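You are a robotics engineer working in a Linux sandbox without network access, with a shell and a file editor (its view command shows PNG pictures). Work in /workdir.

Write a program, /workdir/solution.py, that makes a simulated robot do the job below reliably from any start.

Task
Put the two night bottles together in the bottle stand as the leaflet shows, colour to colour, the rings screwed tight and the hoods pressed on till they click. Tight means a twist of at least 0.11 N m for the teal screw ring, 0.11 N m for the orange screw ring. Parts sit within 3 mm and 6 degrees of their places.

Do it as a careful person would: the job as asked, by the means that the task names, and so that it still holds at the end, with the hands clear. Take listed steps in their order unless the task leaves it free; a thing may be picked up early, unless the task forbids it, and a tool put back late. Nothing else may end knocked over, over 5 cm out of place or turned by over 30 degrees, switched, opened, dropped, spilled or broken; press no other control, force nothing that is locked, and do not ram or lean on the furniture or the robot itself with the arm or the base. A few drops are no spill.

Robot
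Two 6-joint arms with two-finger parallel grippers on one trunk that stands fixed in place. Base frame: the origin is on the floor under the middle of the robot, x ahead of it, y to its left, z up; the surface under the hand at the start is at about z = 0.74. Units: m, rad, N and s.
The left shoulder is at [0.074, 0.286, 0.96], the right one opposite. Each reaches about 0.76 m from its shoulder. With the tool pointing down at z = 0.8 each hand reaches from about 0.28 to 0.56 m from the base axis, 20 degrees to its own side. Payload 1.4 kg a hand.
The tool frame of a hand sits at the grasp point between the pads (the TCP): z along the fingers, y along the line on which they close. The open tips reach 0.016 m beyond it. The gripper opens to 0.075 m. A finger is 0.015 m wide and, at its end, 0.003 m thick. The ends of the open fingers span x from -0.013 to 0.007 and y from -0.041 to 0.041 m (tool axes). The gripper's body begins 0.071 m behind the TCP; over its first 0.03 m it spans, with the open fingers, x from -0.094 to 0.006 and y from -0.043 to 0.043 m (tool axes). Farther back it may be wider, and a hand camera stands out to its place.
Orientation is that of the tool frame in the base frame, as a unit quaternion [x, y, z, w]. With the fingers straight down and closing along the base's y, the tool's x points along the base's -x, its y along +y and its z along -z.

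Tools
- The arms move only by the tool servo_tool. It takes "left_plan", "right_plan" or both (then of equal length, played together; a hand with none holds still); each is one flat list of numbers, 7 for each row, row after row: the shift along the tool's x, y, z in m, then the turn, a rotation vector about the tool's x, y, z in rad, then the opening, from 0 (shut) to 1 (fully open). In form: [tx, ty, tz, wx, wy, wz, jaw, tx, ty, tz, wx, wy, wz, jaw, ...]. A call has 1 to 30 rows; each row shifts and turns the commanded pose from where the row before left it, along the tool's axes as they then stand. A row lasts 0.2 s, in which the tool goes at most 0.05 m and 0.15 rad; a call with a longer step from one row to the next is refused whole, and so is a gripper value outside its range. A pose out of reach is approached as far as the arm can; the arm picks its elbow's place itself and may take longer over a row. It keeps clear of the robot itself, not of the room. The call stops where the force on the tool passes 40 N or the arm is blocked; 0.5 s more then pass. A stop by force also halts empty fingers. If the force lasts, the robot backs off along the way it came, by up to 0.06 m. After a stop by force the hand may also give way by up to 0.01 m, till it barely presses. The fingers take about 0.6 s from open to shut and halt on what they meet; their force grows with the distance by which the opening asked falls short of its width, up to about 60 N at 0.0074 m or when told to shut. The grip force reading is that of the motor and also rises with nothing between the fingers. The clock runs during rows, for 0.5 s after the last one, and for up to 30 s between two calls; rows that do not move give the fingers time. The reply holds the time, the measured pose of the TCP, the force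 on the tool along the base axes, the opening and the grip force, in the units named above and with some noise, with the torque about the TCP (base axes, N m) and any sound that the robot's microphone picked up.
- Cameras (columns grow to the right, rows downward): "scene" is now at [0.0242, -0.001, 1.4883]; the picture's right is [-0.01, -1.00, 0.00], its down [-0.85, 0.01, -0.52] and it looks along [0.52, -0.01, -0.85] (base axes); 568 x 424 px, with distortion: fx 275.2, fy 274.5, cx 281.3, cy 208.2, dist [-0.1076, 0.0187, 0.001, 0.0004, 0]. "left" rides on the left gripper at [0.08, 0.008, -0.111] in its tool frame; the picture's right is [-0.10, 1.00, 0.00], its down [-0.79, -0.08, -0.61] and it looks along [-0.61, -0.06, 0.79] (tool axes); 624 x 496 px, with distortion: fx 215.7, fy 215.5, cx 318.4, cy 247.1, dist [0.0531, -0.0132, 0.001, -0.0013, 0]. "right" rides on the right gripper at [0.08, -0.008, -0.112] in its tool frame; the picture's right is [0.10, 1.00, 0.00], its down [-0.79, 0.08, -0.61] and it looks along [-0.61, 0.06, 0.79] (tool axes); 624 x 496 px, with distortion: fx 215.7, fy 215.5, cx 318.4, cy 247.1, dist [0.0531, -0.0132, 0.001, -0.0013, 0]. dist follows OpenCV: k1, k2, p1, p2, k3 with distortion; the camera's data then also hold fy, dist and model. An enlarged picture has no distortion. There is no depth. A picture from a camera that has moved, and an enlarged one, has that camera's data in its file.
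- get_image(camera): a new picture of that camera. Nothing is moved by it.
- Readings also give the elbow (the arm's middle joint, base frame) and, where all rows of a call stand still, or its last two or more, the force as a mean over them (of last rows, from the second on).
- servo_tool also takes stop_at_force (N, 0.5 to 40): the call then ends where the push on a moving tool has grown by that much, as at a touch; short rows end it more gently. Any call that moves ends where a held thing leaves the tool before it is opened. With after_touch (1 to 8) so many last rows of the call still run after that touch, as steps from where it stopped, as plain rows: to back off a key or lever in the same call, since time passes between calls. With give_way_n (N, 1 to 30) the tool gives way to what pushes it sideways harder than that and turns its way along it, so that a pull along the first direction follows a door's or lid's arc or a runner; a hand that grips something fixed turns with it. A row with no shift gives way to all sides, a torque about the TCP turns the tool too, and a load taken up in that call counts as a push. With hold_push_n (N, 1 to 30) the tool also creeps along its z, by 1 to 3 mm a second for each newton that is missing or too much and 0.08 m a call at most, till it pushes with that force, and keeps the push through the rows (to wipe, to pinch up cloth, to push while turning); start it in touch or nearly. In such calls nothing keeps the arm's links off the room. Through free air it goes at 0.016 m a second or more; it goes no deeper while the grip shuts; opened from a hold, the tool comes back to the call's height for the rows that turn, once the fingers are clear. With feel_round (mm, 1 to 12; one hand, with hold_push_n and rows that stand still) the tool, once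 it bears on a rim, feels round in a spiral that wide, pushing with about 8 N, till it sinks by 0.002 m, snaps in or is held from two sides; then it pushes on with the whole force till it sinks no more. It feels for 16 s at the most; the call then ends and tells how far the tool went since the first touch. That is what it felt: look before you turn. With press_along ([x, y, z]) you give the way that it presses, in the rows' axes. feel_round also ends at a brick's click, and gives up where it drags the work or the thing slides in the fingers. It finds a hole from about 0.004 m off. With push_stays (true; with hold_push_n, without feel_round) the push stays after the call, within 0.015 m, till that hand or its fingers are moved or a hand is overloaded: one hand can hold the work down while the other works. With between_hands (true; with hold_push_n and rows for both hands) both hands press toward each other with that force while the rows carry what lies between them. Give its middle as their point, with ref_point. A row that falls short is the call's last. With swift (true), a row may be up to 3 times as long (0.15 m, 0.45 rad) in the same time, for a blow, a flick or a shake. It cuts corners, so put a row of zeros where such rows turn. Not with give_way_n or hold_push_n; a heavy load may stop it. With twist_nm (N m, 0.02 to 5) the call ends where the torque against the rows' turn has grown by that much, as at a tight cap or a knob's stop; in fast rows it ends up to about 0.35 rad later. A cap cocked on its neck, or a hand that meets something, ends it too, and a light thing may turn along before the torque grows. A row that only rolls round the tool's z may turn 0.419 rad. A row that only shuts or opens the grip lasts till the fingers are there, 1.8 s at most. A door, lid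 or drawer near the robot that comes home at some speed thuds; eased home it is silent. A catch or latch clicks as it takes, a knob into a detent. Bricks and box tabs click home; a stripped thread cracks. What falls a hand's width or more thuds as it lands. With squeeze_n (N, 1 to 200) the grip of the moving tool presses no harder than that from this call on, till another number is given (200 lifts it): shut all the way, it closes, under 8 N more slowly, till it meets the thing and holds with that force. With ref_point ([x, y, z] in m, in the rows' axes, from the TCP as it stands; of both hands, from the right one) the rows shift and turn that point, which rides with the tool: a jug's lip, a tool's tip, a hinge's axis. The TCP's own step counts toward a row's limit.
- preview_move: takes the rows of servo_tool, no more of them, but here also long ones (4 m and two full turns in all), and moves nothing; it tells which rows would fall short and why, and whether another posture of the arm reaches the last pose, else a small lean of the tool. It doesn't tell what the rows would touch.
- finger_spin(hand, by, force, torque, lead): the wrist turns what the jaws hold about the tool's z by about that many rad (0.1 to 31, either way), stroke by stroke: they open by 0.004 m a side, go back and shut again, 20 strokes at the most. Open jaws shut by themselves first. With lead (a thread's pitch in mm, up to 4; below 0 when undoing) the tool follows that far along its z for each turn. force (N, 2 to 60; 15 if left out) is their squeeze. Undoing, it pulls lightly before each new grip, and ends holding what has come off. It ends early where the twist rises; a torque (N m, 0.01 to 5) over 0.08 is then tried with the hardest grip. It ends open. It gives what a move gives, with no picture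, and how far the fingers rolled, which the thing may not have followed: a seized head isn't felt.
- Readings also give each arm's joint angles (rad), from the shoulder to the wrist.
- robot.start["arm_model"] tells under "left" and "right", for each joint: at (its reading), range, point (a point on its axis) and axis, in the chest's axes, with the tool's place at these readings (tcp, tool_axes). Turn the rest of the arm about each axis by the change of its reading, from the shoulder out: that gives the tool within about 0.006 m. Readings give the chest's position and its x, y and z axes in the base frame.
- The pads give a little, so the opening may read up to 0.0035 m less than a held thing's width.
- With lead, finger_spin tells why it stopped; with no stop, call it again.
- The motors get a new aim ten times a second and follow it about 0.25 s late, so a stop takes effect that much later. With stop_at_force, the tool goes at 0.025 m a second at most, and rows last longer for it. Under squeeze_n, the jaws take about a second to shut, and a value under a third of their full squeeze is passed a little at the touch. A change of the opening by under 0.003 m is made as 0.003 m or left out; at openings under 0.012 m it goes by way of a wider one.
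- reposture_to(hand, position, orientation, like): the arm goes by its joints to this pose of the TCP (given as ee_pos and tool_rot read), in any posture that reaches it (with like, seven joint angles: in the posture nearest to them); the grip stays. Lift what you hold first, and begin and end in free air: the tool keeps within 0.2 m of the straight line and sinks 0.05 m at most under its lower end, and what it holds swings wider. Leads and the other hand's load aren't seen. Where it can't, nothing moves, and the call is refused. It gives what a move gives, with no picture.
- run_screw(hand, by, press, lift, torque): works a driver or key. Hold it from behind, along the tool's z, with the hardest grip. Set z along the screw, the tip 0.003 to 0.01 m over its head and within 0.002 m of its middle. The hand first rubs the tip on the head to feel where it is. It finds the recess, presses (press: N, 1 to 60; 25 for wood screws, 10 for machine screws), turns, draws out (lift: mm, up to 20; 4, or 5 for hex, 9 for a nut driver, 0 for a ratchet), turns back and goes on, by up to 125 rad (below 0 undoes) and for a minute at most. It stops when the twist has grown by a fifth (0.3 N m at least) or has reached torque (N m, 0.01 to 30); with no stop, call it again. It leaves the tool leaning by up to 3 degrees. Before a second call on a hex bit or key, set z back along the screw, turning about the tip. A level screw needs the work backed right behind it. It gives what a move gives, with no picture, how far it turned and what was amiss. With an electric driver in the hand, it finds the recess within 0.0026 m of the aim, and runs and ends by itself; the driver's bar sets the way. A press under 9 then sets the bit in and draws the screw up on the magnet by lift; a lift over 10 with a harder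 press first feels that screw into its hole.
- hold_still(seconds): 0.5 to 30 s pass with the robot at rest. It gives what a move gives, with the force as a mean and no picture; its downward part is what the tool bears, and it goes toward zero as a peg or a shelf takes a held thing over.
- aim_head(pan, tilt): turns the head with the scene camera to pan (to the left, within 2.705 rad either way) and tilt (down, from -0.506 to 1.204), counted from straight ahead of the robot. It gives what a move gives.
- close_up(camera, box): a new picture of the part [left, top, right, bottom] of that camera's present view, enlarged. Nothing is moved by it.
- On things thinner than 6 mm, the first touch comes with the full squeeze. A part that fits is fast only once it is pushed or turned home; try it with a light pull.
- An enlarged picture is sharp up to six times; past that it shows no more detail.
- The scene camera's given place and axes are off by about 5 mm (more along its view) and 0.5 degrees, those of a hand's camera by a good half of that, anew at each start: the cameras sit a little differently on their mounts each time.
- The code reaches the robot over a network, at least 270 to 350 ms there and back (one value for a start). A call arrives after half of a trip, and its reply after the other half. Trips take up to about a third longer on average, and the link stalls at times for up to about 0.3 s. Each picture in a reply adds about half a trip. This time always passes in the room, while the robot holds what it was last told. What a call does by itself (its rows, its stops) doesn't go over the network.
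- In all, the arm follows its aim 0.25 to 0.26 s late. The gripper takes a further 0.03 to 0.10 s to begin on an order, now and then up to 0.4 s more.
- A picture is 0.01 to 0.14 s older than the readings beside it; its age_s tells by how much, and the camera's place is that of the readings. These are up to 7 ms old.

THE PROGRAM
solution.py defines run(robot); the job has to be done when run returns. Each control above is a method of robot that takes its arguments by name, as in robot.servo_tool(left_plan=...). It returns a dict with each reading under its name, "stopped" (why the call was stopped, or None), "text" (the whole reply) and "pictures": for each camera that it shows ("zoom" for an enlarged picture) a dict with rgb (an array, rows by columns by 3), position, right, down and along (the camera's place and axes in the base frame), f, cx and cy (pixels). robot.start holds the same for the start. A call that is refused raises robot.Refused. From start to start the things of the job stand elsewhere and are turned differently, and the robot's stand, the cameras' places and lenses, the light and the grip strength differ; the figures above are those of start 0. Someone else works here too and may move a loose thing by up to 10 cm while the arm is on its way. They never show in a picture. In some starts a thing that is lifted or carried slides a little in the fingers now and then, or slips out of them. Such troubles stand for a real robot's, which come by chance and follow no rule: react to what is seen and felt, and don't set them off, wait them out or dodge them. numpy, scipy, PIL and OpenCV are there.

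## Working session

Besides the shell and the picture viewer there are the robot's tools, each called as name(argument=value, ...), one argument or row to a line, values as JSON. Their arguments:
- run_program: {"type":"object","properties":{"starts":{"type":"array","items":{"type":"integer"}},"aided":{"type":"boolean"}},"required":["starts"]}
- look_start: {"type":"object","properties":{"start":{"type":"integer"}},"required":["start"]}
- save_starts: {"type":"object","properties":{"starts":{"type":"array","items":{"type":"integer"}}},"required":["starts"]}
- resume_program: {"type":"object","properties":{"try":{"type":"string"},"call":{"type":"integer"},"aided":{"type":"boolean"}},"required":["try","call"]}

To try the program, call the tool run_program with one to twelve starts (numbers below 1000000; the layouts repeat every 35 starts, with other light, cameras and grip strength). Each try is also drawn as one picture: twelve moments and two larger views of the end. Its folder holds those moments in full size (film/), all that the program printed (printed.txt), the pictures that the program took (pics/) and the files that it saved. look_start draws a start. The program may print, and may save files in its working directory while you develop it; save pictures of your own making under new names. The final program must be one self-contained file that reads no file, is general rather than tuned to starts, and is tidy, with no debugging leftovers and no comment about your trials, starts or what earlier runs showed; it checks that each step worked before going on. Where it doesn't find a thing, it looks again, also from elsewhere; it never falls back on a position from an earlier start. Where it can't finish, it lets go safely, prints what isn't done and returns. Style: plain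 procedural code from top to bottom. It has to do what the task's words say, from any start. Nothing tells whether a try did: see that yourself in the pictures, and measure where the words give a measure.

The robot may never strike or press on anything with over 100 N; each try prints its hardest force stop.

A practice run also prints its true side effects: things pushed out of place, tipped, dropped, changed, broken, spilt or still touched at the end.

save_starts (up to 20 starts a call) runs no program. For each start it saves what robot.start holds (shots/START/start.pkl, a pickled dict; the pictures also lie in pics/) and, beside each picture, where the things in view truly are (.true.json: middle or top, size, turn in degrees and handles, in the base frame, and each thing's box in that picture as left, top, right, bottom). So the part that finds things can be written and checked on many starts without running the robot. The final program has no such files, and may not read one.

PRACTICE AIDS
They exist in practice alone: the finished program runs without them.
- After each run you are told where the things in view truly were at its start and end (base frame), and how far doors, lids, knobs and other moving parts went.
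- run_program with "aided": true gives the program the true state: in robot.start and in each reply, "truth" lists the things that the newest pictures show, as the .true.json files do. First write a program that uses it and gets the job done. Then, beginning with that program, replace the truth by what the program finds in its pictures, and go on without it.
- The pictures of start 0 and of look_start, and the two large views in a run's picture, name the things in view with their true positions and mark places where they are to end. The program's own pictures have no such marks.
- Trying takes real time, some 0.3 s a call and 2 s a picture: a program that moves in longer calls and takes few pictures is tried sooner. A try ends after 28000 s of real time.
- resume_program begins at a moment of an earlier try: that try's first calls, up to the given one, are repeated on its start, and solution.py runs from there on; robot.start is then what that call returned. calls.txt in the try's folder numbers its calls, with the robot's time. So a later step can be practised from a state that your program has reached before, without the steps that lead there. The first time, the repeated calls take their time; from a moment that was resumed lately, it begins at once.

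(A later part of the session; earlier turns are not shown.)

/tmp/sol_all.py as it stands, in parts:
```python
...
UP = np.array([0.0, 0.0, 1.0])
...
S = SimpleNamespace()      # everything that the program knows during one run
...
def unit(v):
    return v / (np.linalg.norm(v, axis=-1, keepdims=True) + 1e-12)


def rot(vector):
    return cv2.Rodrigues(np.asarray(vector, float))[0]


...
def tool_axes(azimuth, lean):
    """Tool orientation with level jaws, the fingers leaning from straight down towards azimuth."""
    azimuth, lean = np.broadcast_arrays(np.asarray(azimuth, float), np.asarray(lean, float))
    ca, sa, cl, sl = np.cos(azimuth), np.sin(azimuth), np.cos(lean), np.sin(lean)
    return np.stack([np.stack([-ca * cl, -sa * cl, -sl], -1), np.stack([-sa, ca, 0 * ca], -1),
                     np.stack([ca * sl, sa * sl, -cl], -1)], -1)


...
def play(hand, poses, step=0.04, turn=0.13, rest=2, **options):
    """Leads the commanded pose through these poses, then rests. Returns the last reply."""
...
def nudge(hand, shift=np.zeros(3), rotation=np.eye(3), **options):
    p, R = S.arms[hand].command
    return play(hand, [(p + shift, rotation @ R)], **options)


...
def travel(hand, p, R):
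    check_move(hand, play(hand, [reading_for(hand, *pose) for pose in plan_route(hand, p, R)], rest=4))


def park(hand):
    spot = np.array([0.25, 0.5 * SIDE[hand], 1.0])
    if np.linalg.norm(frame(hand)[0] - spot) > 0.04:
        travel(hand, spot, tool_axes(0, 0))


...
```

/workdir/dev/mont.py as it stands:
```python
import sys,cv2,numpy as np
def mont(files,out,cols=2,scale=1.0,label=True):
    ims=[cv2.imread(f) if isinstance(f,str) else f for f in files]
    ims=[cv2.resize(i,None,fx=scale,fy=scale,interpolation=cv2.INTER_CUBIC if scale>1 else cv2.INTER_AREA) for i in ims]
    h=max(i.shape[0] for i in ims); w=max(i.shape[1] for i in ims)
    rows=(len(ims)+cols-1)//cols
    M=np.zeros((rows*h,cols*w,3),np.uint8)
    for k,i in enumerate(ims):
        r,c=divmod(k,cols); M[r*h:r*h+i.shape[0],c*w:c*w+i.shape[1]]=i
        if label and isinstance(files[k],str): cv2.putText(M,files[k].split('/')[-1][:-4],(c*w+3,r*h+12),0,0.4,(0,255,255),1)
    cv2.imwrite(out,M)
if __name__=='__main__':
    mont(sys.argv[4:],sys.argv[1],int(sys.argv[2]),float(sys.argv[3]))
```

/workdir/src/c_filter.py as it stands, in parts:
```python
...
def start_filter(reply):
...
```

```bash
cd /workdir && awk '/^#(29|30|31|32|33|34|35) /,/^$/' runs/019_start6/texts.txt | grep -E '^#|left_ee_pos|left_mean|left_ft_torque' | cut -c1-120 | paste - - - - ; cd runs/019_start6; python3 ../../dev/mont.py ../../v/m1.png 3 .9 o024.jpg o027.jpg o039.jpg ../019_start23/o19[234].jpg; grep -E '^#(17[5-9]|18|19[0-4])' ../019_start23/log.txt | cut -c1-220
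```

```text
#29 servo_tool {'left_plan': (4, [0.0007, -0.0011, -0.0009, 0.0001, -0.001, -0.0014], 0.0)}	left_ee_pos: [0.3312, -0.1112, 0.857]	left_mean force: [-1.26, 0.84, -0.53]	left_ft_torque: [0.02, -0.04, 0.02]
#30 servo_tool {'left_plan': (5, [0.0016, -0.0004, 0.0032, -0.0049, -0.0013, -0.0005], 0.0)}	left_ee_pos: [0.3294, -0.112, 0.8563]	left_mean force: [0.68, -0.36, 1.37]	left_ft_torque: [0.03, -0.01, 0.0]
#31 servo_tool {'left_plan': (6, [0.0029, 0.0012, 0.0073, -0.0047, -0.0032, -0.0017], 0.0)}	left_ee_pos: [0.3306, -0.1153, 0.8478]	left_mean force: [2.59, -4.15, 1.95]	left_ft_torque: [-0.02, 0.01, 0.0]
#32 servo_tool {'left_plan': (5, [0.0043, 0.0018, 0.0033, -0.0061, 0.0144, 0.0012], 0.0)}	left_ee_pos: [0.3307, -0.1151, 0.8465]	left_mean force: [-1.93, 2.15, 3.35]	left_ft_torque: [-0.02, 0.08, -0.01]
#33 servo_tool {'left_plan': (6, [0.0053, 0.0016, 0.007, -0.0063, 0.0142, 0.0], 0.0)}	left_ee_pos: [0.3342, -0.1179, 0.8423]	left_mean force: [-0.32, -0.88, 6.06]	left_ft_torque: [0.05, 0.14, 0.0]
#34 servo_tool {'left_plan': (7, [0.009, 0.0004, 0.0079, -0.0045, 0.0232, 0.0022], 0.0)}	left_ee_pos: [0.3377, -0.1231, 0.8344]	left_mean force: [-0.19, -2.08, 6.92]	left_ft_torque: [-0.07, 0.04, 0.06]
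#35 servo_tool {'left_plan': (7, [0.0119, 0.0002, 0.0013, -0.0039, 0.0426, 0.0013], 0.0)}	left_ee_pos: [0.3369, -0.1231, 0.8298]	left_mean force: [3.77, -7.42, 8.14]	left_ft_torque: [-0.18, -0.05, 0.11]
#175   appr 0 miss [0.5, -0.3, 0.0] rot 0.2 F [0.5, 0.2, 1.2] T [0.02, 0.05, 0.02] o 0.0528/0.0
#176   jaws 0 F [-1.8, -0.5, 1.6] T [-0.01, -0.01, 0.02] o 0.0253/5.6
#177   rise F [0.3, -0.1, -1.9] T [0.03, -0.03, 0.0] o 0.0253/5.3
#177 CHECKPOINT seat orange teat t 353.2 cpu 14
#178  travel right [463.4, -7.7, 903.0] miss [9.5, -1.3, 0.4] F [0.7, 0.8, 1.2] T [-0.07, 0.02, -0.05] o 0.0253/6.0
#179  check right otea:0.62/1 otub:0.69/0 ttea:0.66/0 obot:0.70/2 osoc:0.70/1 ttub:0.56/3 tbot:0.68/1 tsoc:0.67/0 tsle:0.47/0 trin:0.54/0 missing []
#180  look orange teat obot:0.65/2 otub:0.56/1 otea:0.51/3 x [6.5, -0.0, 22.3] [0.2, 2.9] true [450, -5, 898] t1 est-true [5.6, 1.0, 0.4]
#182   appr 18.0 miss [0.3, -0.2, -0.1] rot 0.5 F [5.8, 4.3, 0.3] T [-0.05, 0.05, -0.01] o 0.0253/5.9
#183  look orange teat obot:0.63/0 otub:0.49/3 otea:0.48/0 x [6.3, -0.0, 22.2] [0.2, 2.5] true [459, -7, 891] t3 est-true [5.4, 0.8, 1.2]
#184   appr 16.0 miss [-0.7, -0.0, -1.4] rot 0.0 F [4.0, 3.6, 0.7] T [-0.08, 0.05, -0.1] o 0.0253/6.0
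#189   appr 0 miss [-0.5, 0.1, 0.8] rot 0.3 F [3.3, 2.4, 4.9] T [0.0, -0.01, -0.01] o 0.0307/8.5
#189   unload from [464.1, -8.0, 876.5] F [3.3, 2.4, 4.9] T [0.0, -0.01, -0.01] o 0.0307/8.5
#190   unloaded [464.0, -7.5, 877.1] F [-0.5, -0.0, 0.1] T [-0.05, 0.01, -0.02] o 0.0307/8.7
#191   jaws 44.6 F [-4.6, -3.4, -0.7] T [0.02, -0.03, 0.01] o 0.0448/0.1
#192   rise F [-0.7, -0.5, -2.0] T [0.06, -0.02, 0.0] o 0.0448/0.1
#193  look orange teat obot:0.62/4 otub:0.78/1 otea:0.44/0! x [0.5, 0.0, 101.3] [0.0, 0.0] true [461, -7, 873] t0 est-true [5.3, 0.9, -0.5]
#194  look orange teat obot:0.60/1 otub:0.81/0 otea:0.43/0! x [0.5, 0.0, 101.3] [0.0, 0.0] true [461, -7, 873] t0 est-true [5.4, 1.0, -0.5]
#194 PRINT the orange teat does not show in its place
#194 CHECKPOINT fit_in orange teat t 381.5 cpu 15
```

View /workdir/v/m1.png

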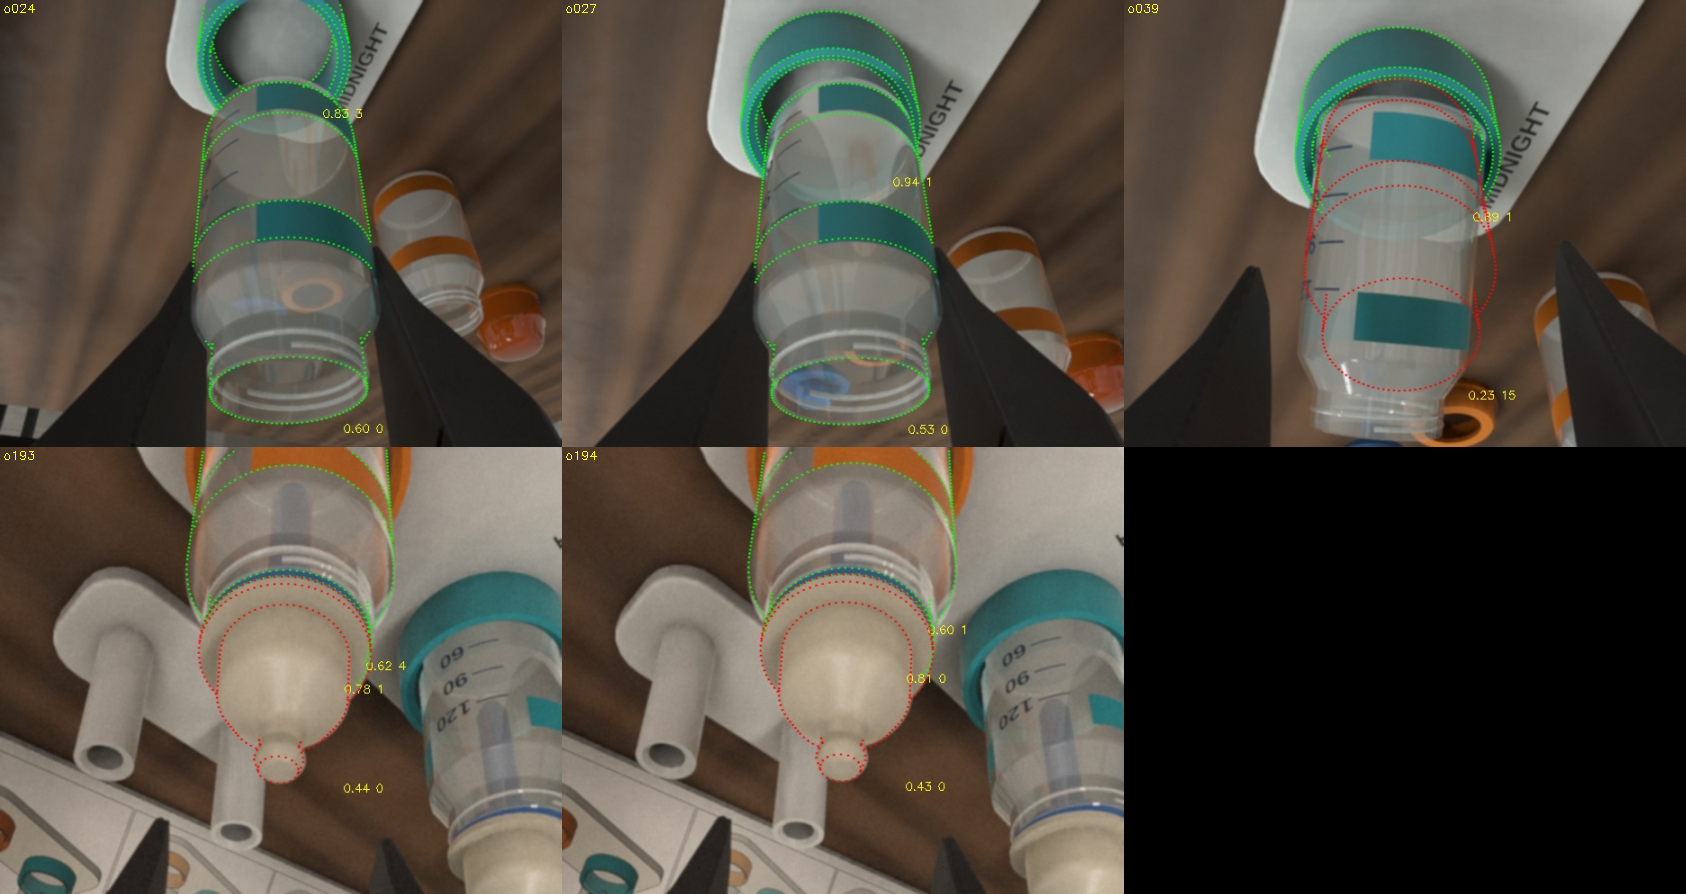

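```bash
cd /workdir && cat > dev/fric0.py <<'E'
from load import *
def run(robot):
    S.robot=robot;start_filter(robot.start);rng=np.random.default_rng(int(os.getcwd().split('start')[-1]));out=[]
    park('right')
    def rec(tag):
        a=S.arms['left'];out.append((tag,a.command,a.read,S.reply['left_joint angles'],S.reply.get('left_mean force'),S.reply['time_s']))
    for p,az,l in (((.33,-.11,.95),-1.0,.35),((.45,.3,.95),0,.3),((.3,.2,.95),-.4,0)):
        travel('left',np.array(p),tool_axes(az,l));rec('travel')
        for i in range(36):
            d=unit(rng.normal(size=3))*rng.choice([.001,.002,.004,.008]) if i%12<8 else -UP*.004
            nudge('left',d,rot(rng.normal(size=3)*.004),step=.003,rest=3);rec('move')
            if i%6==5: play('left',[],rest=8);rec('rest')
    pickle.dump(out,open('fric.pkl','wb'))
E
cat > solution.py <<'E'
import sys; sys.path.insert(0,'/workdir/dev')
from fric0 import run
E
cat > dev/fric1.py <<'E'
from load import *
import matplotlib
E
python3 -c "import matplotlib" 2>&1 | tail -1
```

```text
ModuleNotFoundError: No module named 'matplotlib'
```

run_program(
  starts=[6,23],
  aided=true,
)

```text
start 6: the program ran to its end; ended at 254 s after 130 calls; force stops 0; side effects: none; picture: runs/020_start6/film.png
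truly, at the start (base frame, m): bottle stand middle [0.335, -0.059, 0.758], turned 94.0 degrees; teal wide bottle middle [0.491, 0.241, 0.79], turned -48.0 degrees; vent tube middle [0.478, 0.069, 0.779], turned -115.0 degrees; wide teat middle [0.407, 0.168, 0.759], turned -179.0 degrees; orange wide bottle middle [0.468, -0.18, 0.79], turned 3.0 degrees; vent tube middle [0.384, -0.259, 0.779], turned 138.0 degrees; wide teat middle [0.596, -0.344, 0.759], turned 55.0 degrees; teal screw ring middle [0.544, 0.332, 0.748], turned 0.0 degrees; teal bottle hood middle [0.268, 0.271, 0.767], turned -89.0 degrees; orange screw ring middle [0.445, -0.286, 0.748], turned 44.0 degrees; orange bottle hood middle [0.619, -0.248, 0.767], turned 152.0 degrees
truly, at the end (base frame, m): bottle stand middle [0.335, -0.059, 0.758], turned 94.0 degrees; teal wide bottle middle [0.491, 0.241, 0.79], turned -48.0 degrees; vent tube middle [0.478, 0.069, 0.779], turned -115.0 degrees; wide teat middle [0.407, 0.168, 0.759], turned -179.0 degrees; orange wide bottle middle [0.468, -0.18, 0.79], turned 3.0 degrees; vent tube middle [0.384, -0.259, 0.779], turned 138.0 degrees; wide teat middle [0.596, -0.344, 0.759], turned 55.0 degrees; teal screw ring middle [0.544, 0.332, 0.748], turned 0.0 degrees; teal bottle hood middle [0.268, 0.271, 0.767], turned -89.0 degrees; orange screw ring middle [0.445, -0.286, 0.748], turned 44.0 degrees; orange bottle hood middle [0.619, -0.248, 0.767], turned 152.0 degrees; tube holder middle [0.57, 0.0, 0.777], turned -90.0 degrees

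start 23: the program ran to its end; ended at 268 s after 130 calls; force stops 0; side effects: none; picture: runs/020_start23/film.png
truly, at the start (base frame, m): bottle stand middle [0.454, 0.05, 0.758], turned -90.0 degrees; teal wide bottle middle [0.301, 0.3, 0.79], turned -26.0 degrees; vent tube middle [0.55, 0.126, 0.779], turned -102.0 degrees; wide teat middle [0.356, 0.027, 0.759], turned -36.0 degrees; orange wide bottle middle [0.466, -0.109, 0.79], turned 3.0 degrees; vent tube middle [0.446, 0.261, 0.779], turned 160.0 degrees; wide teat middle [0.488, -0.193, 0.759], turned 84.0 degrees; teal screw ring middle [0.521, 0.377, 0.748], turned 10.0 degrees; teal bottle hood middle [0.529, 0.262, 0.767], turned 166.0 degrees; orange screw ring middle [0.346, -0.142, 0.748], turned -103.0 degrees; orange bottle hood middle [0.352, -0.318, 0.767], turned 21.0 degrees; tube holder middle [0.571, 0.04, 0.777], turned -88.0 degrees
truly, at the end (base frame, m): bottle stand middle [0.454, 0.05, 0.758], turned -90.0 degrees; teal wide bottle middle [0.301, 0.3, 0.79], turned -26.0 degrees; vent tube middle [0.55, 0.126, 0.779], turned -102.0 degrees; wide teat middle [0.356, 0.027, 0.759], turned -36.0 degrees; orange wide bottle middle [0.466, -0.109, 0.79], turned 3.0 degrees; wide teat middle [0.488, -0.193, 0.759], turned 84.0 degrees; teal screw ring middle [0.521, 0.377, 0.748], turned 10.0 degrees; teal bottle hood middle [0.529, 0.262, 0.767], turned 166.0 degrees; orange screw ring middle [0.346, -0.142, 0.748], turned -103.0 degrees; orange bottle hood middle [0.352, -0.318, 0.767], turned 21.0 degrees; tube holder middle [0.571, 0.04, 0.777], turned -88.0 degrees
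```

```bash
cd /workdir && wc -l src/*.py dev/*.py && cat src/a_geometry.py
```

```text
   162 src/a_geometry.py
   232 src/b_vision.py
   207 src/c_filter.py
   139 src/d_motion.py
   223 src/e_search.py
   192 src/f_plan.py
   365 src/g_steps.py
    89 dev/base.py
    44 dev/calib1.py
    27 dev/calib2.py
    21 dev/col1.py
    35 dev/det1.py
    81 dev/devrun.py
    50 dev/exp2.py
    27 dev/exp3.py
    16 dev/fing0.py
    54 dev/fing1.py
    13 dev/fric0.py
     2 dev/fric1.py
    18 dev/grip1.py
    31 dev/harness.py
    35 dev/kin0.py
    35 dev/lay.py
     6 dev/leaf.py
    25 dev/load.py
    22 dev/mkstates.py
    37 dev/model1.py
    39 dev/model2.py
    13 dev/mont.py
    72 dev/ph1.py
    21 dev/plan1.py
    14 dev/surv0.py
     7 dev/sv1.py
    13 dev/truth.py
    91 dev/vis0.py
  2458 total
"""Assemble two baby bottles in their stand: bottles, vent tubes, teats, screw rings, hoods.

Every part is a solid of revolution, found by fitting its outline in the pictures. One Kalman
filter holds the parts' poses together with the errors of the cameras and of the arms' readings.
"""
from types import SimpleNamespace

import cv2
import numpy as np
from scipy.spatial import ConvexHull
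from scipy.spatial.transform import Rotation

# ---------------------------------------------------------------- dimensions

TABLE = 0.74
TABLE_AREA = (0.18, 0.85), (-0.62, 0.62)
LEAFLET = (0.15, 0.42, 0.26)        # how far it leans back, its width, its height
UP = np.array([0.0, 0.0, 1.0])
SIDE = {"left": 1, "right": -1}
COLOURS = ("teal", "orange")

# Profiles of the parts: (radius, height) in mm, from the foot outwards and up.
PROFILES = {
    "socket": [(28, 12), (33.2, 12), (33.2, 36), (30.8, 36), (28, 33), (28, 12)],
    "bottle": [(0, 0), (25, 0), (27.5, 3), (27.5, 75), (20.5, 85), (20.5, 100), (0, 100)],
    "tube": [(0, 0), (3.3, 0), (5.8, 5), (5.8, 60.5), (16, 60.5), (17.6, 66.5), (21, 66.5), (21, 68.5),
             (11.2, 68.5), (11.2, 77.5), (10, 79), (0, 79)],
    "teat": [(0, 0), (21, 0), (21, 2.5), (15.8, 2.5), (15.4, 16), (12, 21.5), (5, 27), (4.3, 30),
             (5.5, 34), (4.5, 37), (2.5, 38), (0, 38)],
    "ring": [(22.5, 0), (28.5, 0), (28.5, 3.7), (25.3, 3.7), (24.2, 17), (17, 17), (17, 14),
             (22.5, 14), (22.5, 0)],
    "hood": [(0, 0), (29, 0), (29, 7), (28.3, 7.5), (27.3, 30), (24.6, 40), (22, 47), (17.4, 52),
             (12, 54), (0, 54)],
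    "sleeve": [(7, 8), (10.6, 8), (10.6, 74), (7, 74), (7, 8)],
}
# The plates under the two sockets and the two sleeves: length, width, thickness, corner radius.
PLATES = {"socket": (0.21, 0.104, 0.012, 0.02), "sleeve": (0.124, 0.06, 0.008, 0.016)}
# How far a part that is not upright can be tilted when it is at rest (degrees).
TILTS = {"bottle": (90, 180), "tube": (76, 67, 136, 180), "teat": (114, 180), "ring": (180,), "hood": (92, 180)}
PRINTED_LINES = {"bottle": [(27.5, 19), (27.5, 57), (27.5, 70)]}

# How a part is gripped: the fingertips' height over its foot, its width there, the squeeze in N.
GRIPS = {"bottle": (0.055, 0.055, 15), "tube": (0.0706, 0.0224, 15), "teat": (0.005, 0.0316, 7),
         "ring": (0.0064, 0.0503, 15), "hood": (0.014, 0.056, 18)}
SOFT = ("teat", "hood")
# Where a part goes, in the leaflet's order: onto what, its foot's height over that one's foot, how far
# it reaches over what is there, and how much of that way is a close fit.
SEATS = {"bottle": ("socket", 0.012, 0.024, 0.024), "tube": ("bottle", 0.0335, 0.0665, 0.007),
         "teat": ("bottle", 0.102, 0.011, 0.011), "ring": ("bottle", 0.0955, 0.045, 0.01),
         "hood": ("bottle", 0.095, 0.045, 0.014)}
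THREAD_PITCH, TIGHT_HEIGHT = 0.004, 0.091

# The arm: link lengths (m), joint ranges (rad), and the hand camera's place in the tool frame.
UPPER_ARM, FOREARM, FOREARM_BEND = 0.264, np.hypot(0.245, 0.06), np.arctan2(0.06, 0.245)
WRIST_LINK, WRIST_TO_TCP = 0.074, np.array([0.044, 0.0, 0.1663])
JOINT_LOW = np.array([-2.58, -1.536, 0.035, -1.536, 0.035, -2.059])
JOINT_HIGH = np.array([3.02, 2.059, 3.054, 1.536, 3.107, 2.059])
OPEN = 0.075

# The gripper as convex pieces, each a list of slabs (z, x from, x to, y from, y to) in mm.
# A finger's y counts outwards from its pad.
FINGER_PIECES = [[(16, -5, 6.5, 0, 2.7), (-12, -30, 6.5, 0, 7.7)],
                 [(-12, -30, 6.5, 0, 7.7), (-36, -58, 7, 0, 18)],
                 [(-36, -58, 7, 0, 18), (-45, -94, 7, 0, 25), (-66, -94, 7, 0, 28)]]
BODY_PIECES = [[(-57, -94, 6, -44, 44), (-102, -94, 6, -44, 44)],
               [(-102, -74, -14, -30, 30), (-200, -74, -14, -30, 30)],
               [(-105, -15, 80, -12, 12), (-125, -15, 80, -12, 12)],
               [(-98, 92, 97, -26, 26), (-116, 68, 111, -26, 26), (-142, 68, 78, -26, 26)]]
# A finger's outline as the hand's camera sees it.
FINGER_OUTLINE = np.array([(-29.8, 0.8, -12.3), (-14.4, -0.1, 4.8), (-4.6, 0, 15.6), (5.5, 0, 15.5),
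                           (6.1, 2.7, 16.1), (6.3, 7.6, -11.9), (6.6, 15.4, -31.4)]) / 1000

S = SimpleNamespace()      # everything that the program knows during one run


# ---------------------------------------------------------------- rotations and kinematics

def unit(v):
    return v / (np.linalg.norm(v, axis=-1, keepdims=True) + 1e-12)


def rot(vector):
    return cv2.Rodrigues(np.asarray(vector, float))[0]


def rotvec(R):
    return Rotation.from_matrix(R).as_rotvec()


def turn_onto(a, b):
    """The smallest rotation that takes direction a to direction b."""
    axis = np.cross(a, b)
    return rot(unit(axis) * np.arctan2(np.linalg.norm(axis), a @ b))


def about(point, R=np.eye(3)):
    """Maps a shift and a turn about point, in the axes R, to a twist about the base origin."""
    M = np.kron(np.eye(2), R)
    M[:3, 3:] = np.cross(point, R.T).T
    return M


def tool_axes(azimuth, lean):
    """Tool orientation with level jaws, the fingers leaning from straight down towards azimuth."""
    azimuth, lean = np.broadcast_arrays(np.asarray(azimuth, float), np.asarray(lean, float))
    ca, sa, cl, sl = np.cos(azimuth), np.sin(azimuth), np.cos(lean), np.sin(lean)
    return np.stack([np.stack([-ca * cl, -sa * cl, -sl], -1), np.stack([-sa, ca, 0 * ca], -1),
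                     np.stack([ca * sl, sa * sl, -cl], -1)], -1)


def shoulder(hand):
    return np.array([0.06, 0.3 * SIDE[hand], 0.96])


def solve_arm(hand, p, R):
    """Joint angles for tool poses (any leading shape), and the length that the arm has to spare."""
    side, z = SIDE[hand], R[..., 2]
    wrist = p - R @ WRIST_TO_TCP - shoulder(hand)
    yaw = np.arctan2(wrist[..., 1], wrist[..., 0])
    out = np.stack([np.cos(yaw), np.sin(yaw), 0 * yaw], -1)
    pitch = np.arctan2((z * out).sum(-1), z[..., 2]) % (2 * np.pi)
    u = np.hypot(wrist[..., 0], wrist[..., 1]) - 0.02 - WRIST_LINK * np.sin(pitch)
    v = wrist[..., 2] - WRIST_LINK * np.cos(pitch)
    span = np.hypot(u, v)
    bend = np.arccos(np.clip((span ** 2 - UPPER_ARM ** 2 - FOREARM ** 2) / (2 * UPPER_ARM * FOREARM), -1, 1))
    lift = np.arctan2(u, v) - np.arctan2(FOREARM * np.sin(bend), UPPER_ARM + FOREARM * np.cos(bend))
    elbow = bend + FOREARM_BEND
    swing = np.pi / 2 + side * np.arcsin(np.clip((z * np.cross(UP, out)).sum(-1), -1, 1))
    zero = np.cos(pitch)[..., None] * out - np.sin(pitch)[..., None] * UP
    roll = -side * np.arctan2((R[..., 0] * np.cross(z, zero)).sum(-1), (R[..., 0] * zero).sum(-1))
    return np.stack([-side * yaw, lift, elbow, pitch - lift - elbow, swing, roll], -1), UPPER_ARM + FOREARM - span


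def arm_frames(hand, q):
    """A point on each joint's axis, the axes, and the tool pose for joint angles q."""
    side = SIDE[hand]
    out = np.array([np.cos(q[0]), -side * np.sin(q[0]), 0.0])
    across = np.cross(UP, out)
    pitch = q[1] + q[2] + q[3]
    upper, fore, link, zero = (np.sin(a) * out + np.cos(a) * UP
                               for a in (q[1], q[1] + q[2] - FOREARM_BEND, pitch, pitch + np.pi / 2))
    points = np.cumsum([shoulder(hand), 0.02 * out, UPPER_ARM * upper, FOREARM * fore,
                        WRIST_LINK * link, np.zeros(3)], axis=0)
    z = np.sin(q[4]) * link - side * np.cos(q[4]) * across
    x = np.cos(q[5]) * zero - side * np.sin(q[5]) * np.cross(z, zero)
    R = np.stack([x, np.cross(z, x), z], -1)
    axes = np.array([-side * UP, across, across, across, -side * zero, -side * z])
    return points, axes, points[5] + R @ WRIST_TO_TCP, R


def slab_corners(slabs):
    return np.array([(x, y, z) for z, x0, x1, y0, y1 in slabs for x in (x0, x1) for y in (y0, y1)]) / 1000


def gripper_faces(opening):
    """Face equations of the gripper's convex pieces in the tool frame."""
    pieces = [slab_corners(slabs) for slabs in BODY_PIECES]
    pieces += [(slab_corners(slabs) + [0, opening / 2, 0]) * [1, side, 1]
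               for slabs in FINGER_PIECES for side in (1, -1)]
    return [ConvexHull(piece).equations for piece in pieces]
```

```bash
cd /workdir && cat src/d_motion.py && cat dev/fric0.py && cat dev/devrun.py && cat dev/load.py
```

```text
# ---------------------------------------------------------------- moving and looking

class Setback(Exception):
    """A step did not work; the text says what was seen or felt."""


def require(condition, text):
    if not condition:
        raise Setback(text)


def call(tool, **arguments):
    reply = note_reply(getattr(S.robot, tool)(**arguments))
    S.clicks += any(line.startswith("heard") and ("snap" in line or "click" in line) for line in reply["text"].split("\n"))
    return reply


def reading_for(hand, p, R):
    """The pose that a hand must read for its tool to be truly at p, R."""
    now, turned, _ = frame(hand)
    keep = np.exp(-(np.linalg.norm(p - now) + 0.1 * np.linalg.norm(rotvec(R @ turned.T))) / 0.15)
    read = p, R
    for _ in range(2):
        error = arm_error_basis(hand, *read) @ S.x[S.block[hand]] + keep * S.x[S.block[hand + " posture"]]
        read = p - error[:3], rot(-error[3:]) @ R
    return read


def play(hand, poses, step=0.04, turn=0.13, rest=2, **options):
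    """Leads the commanded pose through these poses, then rests. Returns the last reply."""
    arm = S.arms[hand]
    rows, (p, R) = [], arm.command
    for goal, axes in poses:
        swing = rotvec(R.T @ axes)
        count = int(max(1, np.ceil(np.linalg.norm(goal - p) / step), np.ceil(np.linalg.norm(swing) / turn)))
        rows += [[*((goal - p) @ R @ rot(swing * i / count) / count), *(swing / count), arm.jaw] for i in range(count)]
        p, R = goal, axes
    rows += [[0.0] * 6 + [arm.jaw]] * rest
    for first in range(0, len(rows), 30):
        reply = call("servo_tool", **{hand + "_plan": np.ravel(rows[first:first + 30]).tolist()}, **options)
        if "out of reach" in reply["text"]:
            reply["stopped"] = "out of reach"
        if reply["stopped"]:
            p, R = arm.read
            break
    arm.command = p, R
    return reply


def nudge(hand, shift=np.zeros(3), rotation=np.eye(3), **options):
    p, R = S.arms[hand].command
    return play(hand, [(p + shift, rotation @ R)], **options)


def set_jaws(hand, width, rest=2, **options):
    S.arms[hand].jaw = float(np.clip(width / OPEN, 0, 1))
    return play(hand, [], rest=rest, **options)


def upward_force(hand):
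    return S.reply.get(hand + "_mean force", S.reply[hand + "_ft_force"])[2]


def check_move(hand, reply):
    name = held_by(hand)
    require(name is None or gripping(hand, name), f"the {name} slipped out of the {hand} hand")
    require(reply["stopped"] in (None, "out of reach"), f"the {hand} hand {reply['stopped']}")


def gripping(hand, name):
    kind = S.parts[name].kind
    return -(0.3 if kind in SOFT else 0.15) * GRIPS[kind][1] < S.reply[hand + "_opening"] - GRIPS[kind][1] < 0.0025


def travel(hand, p, R):
    check_move(hand, play(hand, [reading_for(hand, *pose) for pose in plan_route(hand, p, R)], rest=4))


def park(hand):
    spot = np.array([0.25, 0.5 * SIDE[hand], 1.0])
    if np.linalg.norm(frame(hand)[0] - spot) > 0.04:
        travel(hand, spot, tool_axes(0, 0))


def approach(hand, goal, way, gaps, touch=7.0):
    """Steps towards the pose goal() along way, correcting the course at each of these distances from it.

    Returns the distance that is left, which is more than the last one if the tool met something."""
    for gap in gaps:
        (p, R), (now, turned, _) = goal(), frame(hand)
        miss = p + way * gap - now
        shift = miss - 0.2 * (miss - way * (miss @ way))
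        check_move(hand, nudge(hand, shift, rot(0.7 * rotvec(R @ turned.T)), rest=3,
                               step=np.clip(np.linalg.norm(miss) / 4, 0.003, 0.02)))
        if upward_force(hand) > touch:
            break
    return (frame(hand)[0] - goal()[0]) @ way


def centre(hand, goal, way, gap, tolerance):
    """Corrects the tool's place, at this distance from the pose goal(), until it is within the tolerance."""
    for _ in range(4):
        miss = goal()[0] + way * gap - frame(hand)[0]
        aside = np.linalg.norm(miss - way * (miss @ way))
        if aside < tolerance and abs(miss @ way) < max(tolerance, gap / 3):
            break
        approach(hand, goal, way, [gap])
    require(aside < 0.004, f"the {hand} hand does not get to its place")


def unload(hand):
    """Lifts the tool until it no longer presses, after a call that pushed."""
    for _ in range(6):
        force = upward_force(hand)
        if force < 4:
            break
        nudge(hand, UP * min(force / 2200, 0.01), step=0.003, rest=3)
    S.arms[hand].command = S.arms[hand].read[0], S.arms[hand].command[1]


def rise(hand, height, way=UP):
    check_move(hand, nudge(hand, way * height, step=np.clip(height / 6, 0.004, 0.015), rest=2))


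def whole_view(camera):
    S.whole[camera] = take_in(camera, S.robot.get_image(camera=camera)["pictures"][camera])
    return S.whole[camera]


def enlarged_view(camera, point, radius):
    """An enlarged picture of what lies within radius of the point."""
    whole = aim(S.whole[camera])
    half = radius * whole.f[1] / max((point - whole.p) @ whole.R[:, 2], 0.03)
    half = np.clip(half, whole.size[1] / 12, whole.size[1] / 2 - 1) * whole.size / whole.size[1]
    middle = np.clip(project(whole, point), half, whole.size - half)
    box = [int(v) for v in (*(middle - half), *(middle + half))]
    return take_in(camera, S.robot.close_up(camera=camera, box=box)["pictures"]["zoom"])
from load import *
def run(robot):
    S.robot=robot;start_filter(robot.start);rng=np.random.default_rng(int(os.getcwd().split('start')[-1]));out=[]
    park('right')
    def rec(tag):
        a=S.arms['left'];out.append((tag,a.command,a.read,S.reply['left_joint angles'],S.reply.get('left_mean force'),S.reply['time_s']))
    for p,az,l in (((.33,-.11,.95),-1.0,.35),((.45,.3,.95),0,.3),((.3,.2,.95),-.4,0)):
        travel('left',np.array(p),tool_axes(az,l));rec('travel')
        for i in range(36):
            d=unit(rng.normal(size=3))*rng.choice([.001,.002,.004,.008]) if i%12<8 else -UP*.004
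            nudge('left',d,rot(rng.normal(size=3)*.004),step=.003,rest=3);rec('move')
            if i%6==5: play('left',[],rest=8);rec('rest')
    pickle.dump(out,open('fric.pkl','wb'))
"""development wrapper: the real program plus logging, overlays and checkpoints"""
import sys,traceback,builtins;sys.path.insert(0,'/workdir/dev')
import load
from load import *
G=load.__dict__
LOG=None
def log(*a):
    LOG.write(f'#{S.robot.n} '+' '.join(str(x) for x in a)+'\n');LOG.flush()
class Log:
    def __init__(s,robot,n=0): s.r=robot;s.start=robot.start;s.Refused=robot.Refused;s.n=n;s.truth=robot.start.get('truth');s.f=open('texts.txt','w')
    def __getattr__(s,name):
        def f(**k):
            s.n+=1
            r=getattr(s.r,name)(**k)
            if r.get('truth'): s.truth=r['truth']
            s.f.write(f"#{s.n} {name} { {a:(b if not a.endswith('_plan') else (len(b)//7,np.round(np.reshape(b,(-1,7))[:,:6].sum(0),4).tolist(),b[-1])) for a,b in k.items()} }\n{r['text']}\n\n");s.f.flush()
            extra=[l for l in r['text'].split('\n') if l and not l.startswith(('left_','right_','time_s','chest','head','left joints','right joints'))]
            if extra and name not in('get_image','close_up'): log('  TEXT',' '.join(extra)[:260])
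            return r
        return f
mm=lambda v:np.round(np.asarray(v)*1000,1).tolist()
def checkpoint(tag=''):
    d={k:v for k,v in S.__dict__.items() if k not in('robot','whole')}
    d['reply']={k:v for k,v in d['reply'].items() if k!='pictures'}
    d['whole']={c:SimpleNamespace(**{k:x for k,x in v.__dict__.items() if k not in('rgb','gx','gy','maps','free','off_plates')}) for c,v in S.whole.items()}
    pickle.dump(d,open(f'state_{S.robot.n}.pkl','wb'));log('CHECKPOINT',tag,'t',S.reply['time_s'],'cpu %.0f'%time.process_time())
def terr(n):
    if not S.robot.truth or not located(n): return ''
    c=middle_of(n);T=[t for t in S.robot.truth if t['name'].split()[-1]==S.parts[n].kind]
    if not T: return ''
    t=min(T,key=lambda t:np.linalg.norm(c-t['centre']));return 'true %s t%d est-true %s'%(np.round(np.array(t['centre'])*1000).astype(int).tolist(),t['tilt'],mm(c-t['centre']))
def wrap(name,before=None,after=None):
    f=G[name]
    def g(*a,**k):
        if before: before(*a,**k)
        r=f(*a,**k)
        if after: after(r,*a,**k)
        return r
    G[name]=g
def st(h):
    r=S.reply;return 'F %s T %s o %s/%s'%(np.round(r.get(h+'_mean force',r[h+'_ft_force']),1).tolist(),r[h+'_ft_torque'],r[h+'_opening'],r[h+'_gripper_force'])
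last={}
def obs_after(f,view,names):
    last['f']=f
    if len(names)>1 or len(f)==0: cv2.imwrite(f'o{S.robot.n:03d}.jpg',draw(view,f))
    elif S.robot.n!=last.get('n'): cv2.imwrite(f'o{S.robot.n:03d}.jpg',draw(view,f))
    last['n']=S.robot.n
def fs(): return ' '.join('%s:%.2f/%d%s'%(n[0]+n.split()[1][:3],f.quality,f.surprise,'' if f.good else '!') for n,f in last['f'].items())
def inst():
    wrap('observe',after=obs_after)
    wrap('look_closely',after=lambda r,h,n,o=():log(' look',n,fs(),'x',mm(S.x[S.block[n]][:3]) if S.parts[n].parent else '',np.round(np.degrees(S.x[S.block[n]][3:]),1).tolist(),terr(n)))
    wrap('check_table',after=lambda r,v:log(' check',v.camera,fs(),'missing',missing()))
    wrap('search',after=lambda r,v:log(' search',v[0].camera,'missing',missing()))
    wrap('accept',after=lambda r,n,*a:log('  found',n,mm(middle_of(n)),'tilt %d'%np.degrees(np.arccos(frame(n)[1][2,2])),terr(n)))
    wrap('observe_fingers',after=lambda f,v:log(' fingers',v.camera,f and round(f.quality,2)))
    wrap('fit_in',before=lambda n:checkpoint('fit_in '+n))
    wrap('screw_on',before=lambda n:checkpoint('screw_on '+n))
    wrap('seat',before=lambda h,n:checkpoint('seat '+n))
    wrap('pick',before=lambda n,p:log('pick',n,p.hand,'lean',round(np.degrees(LEANS[p.grip[0]])),'az',p.grip[1]*10,'cost %.1f'%p.cost,'open',mm(p.opening)))
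    wrap('plan_strokes',after=lambda r,n:log('strokes',r[0],np.round(np.degrees([LEANS[r[1]],r[2],r[3]]))))
    wrap('travel',after=lambda r,h,p,R:log(' travel',h,mm(p),'miss',mm(p-frame(h)[0]),st(h)))
    wrap('approach',after=lambda r,h,goal,way,gaps,**k:log('  appr',mm(gaps[-1]),'miss',mm(goal()[0]+way*gaps[-1]-frame(h)[0]),'rot %.1f'%np.degrees(np.linalg.norm(rotvec(goal()[1]@frame(h)[1].T))),st(h)))
    wrap('set_jaws',after=lambda r,h,w,**k:log('  jaws',mm(w),st(h)))
    wrap('press',after=lambda r,h,f:log('  press',mm(frame(h)[0]),st(h)))
    wrap('unload',before=lambda h:log('  unload from',mm(frame(h)[0]),st(h)),after=lambda r,h:log('  unloaded',mm(frame(h)[0]),st(h)))
    wrap('rise',after=lambda r,h,*a:log('  rise',st(h)))
    def pr(*a): log('PRINT',*a);builtins.print(f'#{S.robot.n}',*a)
    G['print']=pr
def run(robot):
    global LOG
    LOG=open('log.txt','w');inst()
    s=os.getcwd().split('_start')[-1];cfg=json.load(open('/workdir/dev/resume.json')) if os.path.exists('/workdir/dev/resume.json') else {}
    try:
        if robot.start['time_s']>0.5:
            r,n=cfg[s];S.__dict__.update(pickle.load(open(f'/workdir/runs/{r}/state_{n}.pkl','rb')));S.robot=Log(robot,n)
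            G['get_ready']=lambda r:None;G['run'](S.robot)
        else:
            S.robot=Log(robot);G['run'](S.robot)
    except Exception:
        log(traceback.format_exc());builtins.print(traceback.format_exc()[-600:])
    log('END t',S.reply['time_s'],'cpu %.0f'%time.process_time())
import glob,pickle,json,sys,time,os
exec(compile(''.join(open(f).read() for f in sorted(glob.glob('/workdir/src/*.py'))),'/tmp/sol_all.py','exec'))
open('/tmp/sol_all.py','w').write(''.join(open(f).read() for f in sorted(glob.glob('/workdir/src/*.py'))))
np.set_printoptions(precision=4,suppress=True,linewidth=170)
cv2.setNumThreads(1)
def truth_parts(T,sx=.056,sy=.006):
    out={};cnt={}
    for t in T:
        k=t['name'].split()[-1];c=np.array([*t['centre'][:2],.74])
        if k=='stand':
            a=np.radians(t['yaw']);u=np.array([np.cos(a),np.sin(a),0]);w=np.array([-u[1],u[0],0])
            out['orange socket']=c+u*sx+w*sy;out['teal socket']=c-u*sx+w*sy
        elif k in PROFILES and not t['tilt']:
            col=t['name'].split()[0]
            if col not in COLOURS: col=COLOURS[cnt.get(k,0)];cnt[k]=cnt.get(k,0)+1
            out[f'{col} {k}']=c
    return out
def draw(view,fits,sc=1,gam=1):
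    im=cv2.resize((255*(view.rgb[...,::-1]/255)**gam).astype(np.uint8),None,fx=sc,fy=sc,interpolation=cv2.INTER_CUBIC)
    for n,f in fits.items():
        col=(0,255,0) if getattr(f,'good',True) else (0,0,255)
        for u in (f.uv+.5)*sc-.5:
            if np.all(abs(u)<5000): cv2.circle(im,(int(u[0]*16),int(u[1]*16)),9,col,-1,cv2.LINE_AA,4)
        u=f.uv.max(0)*sc;cv2.putText(im,'%.2f %d'%(f.quality,getattr(f,'surprise',0)),(int(np.clip(u[0]-30,0,im.shape[1]-70)),int(np.clip(u[1]+10,12,im.shape[0]-3))),0,.42,(0,255,255),1)
    return im
```

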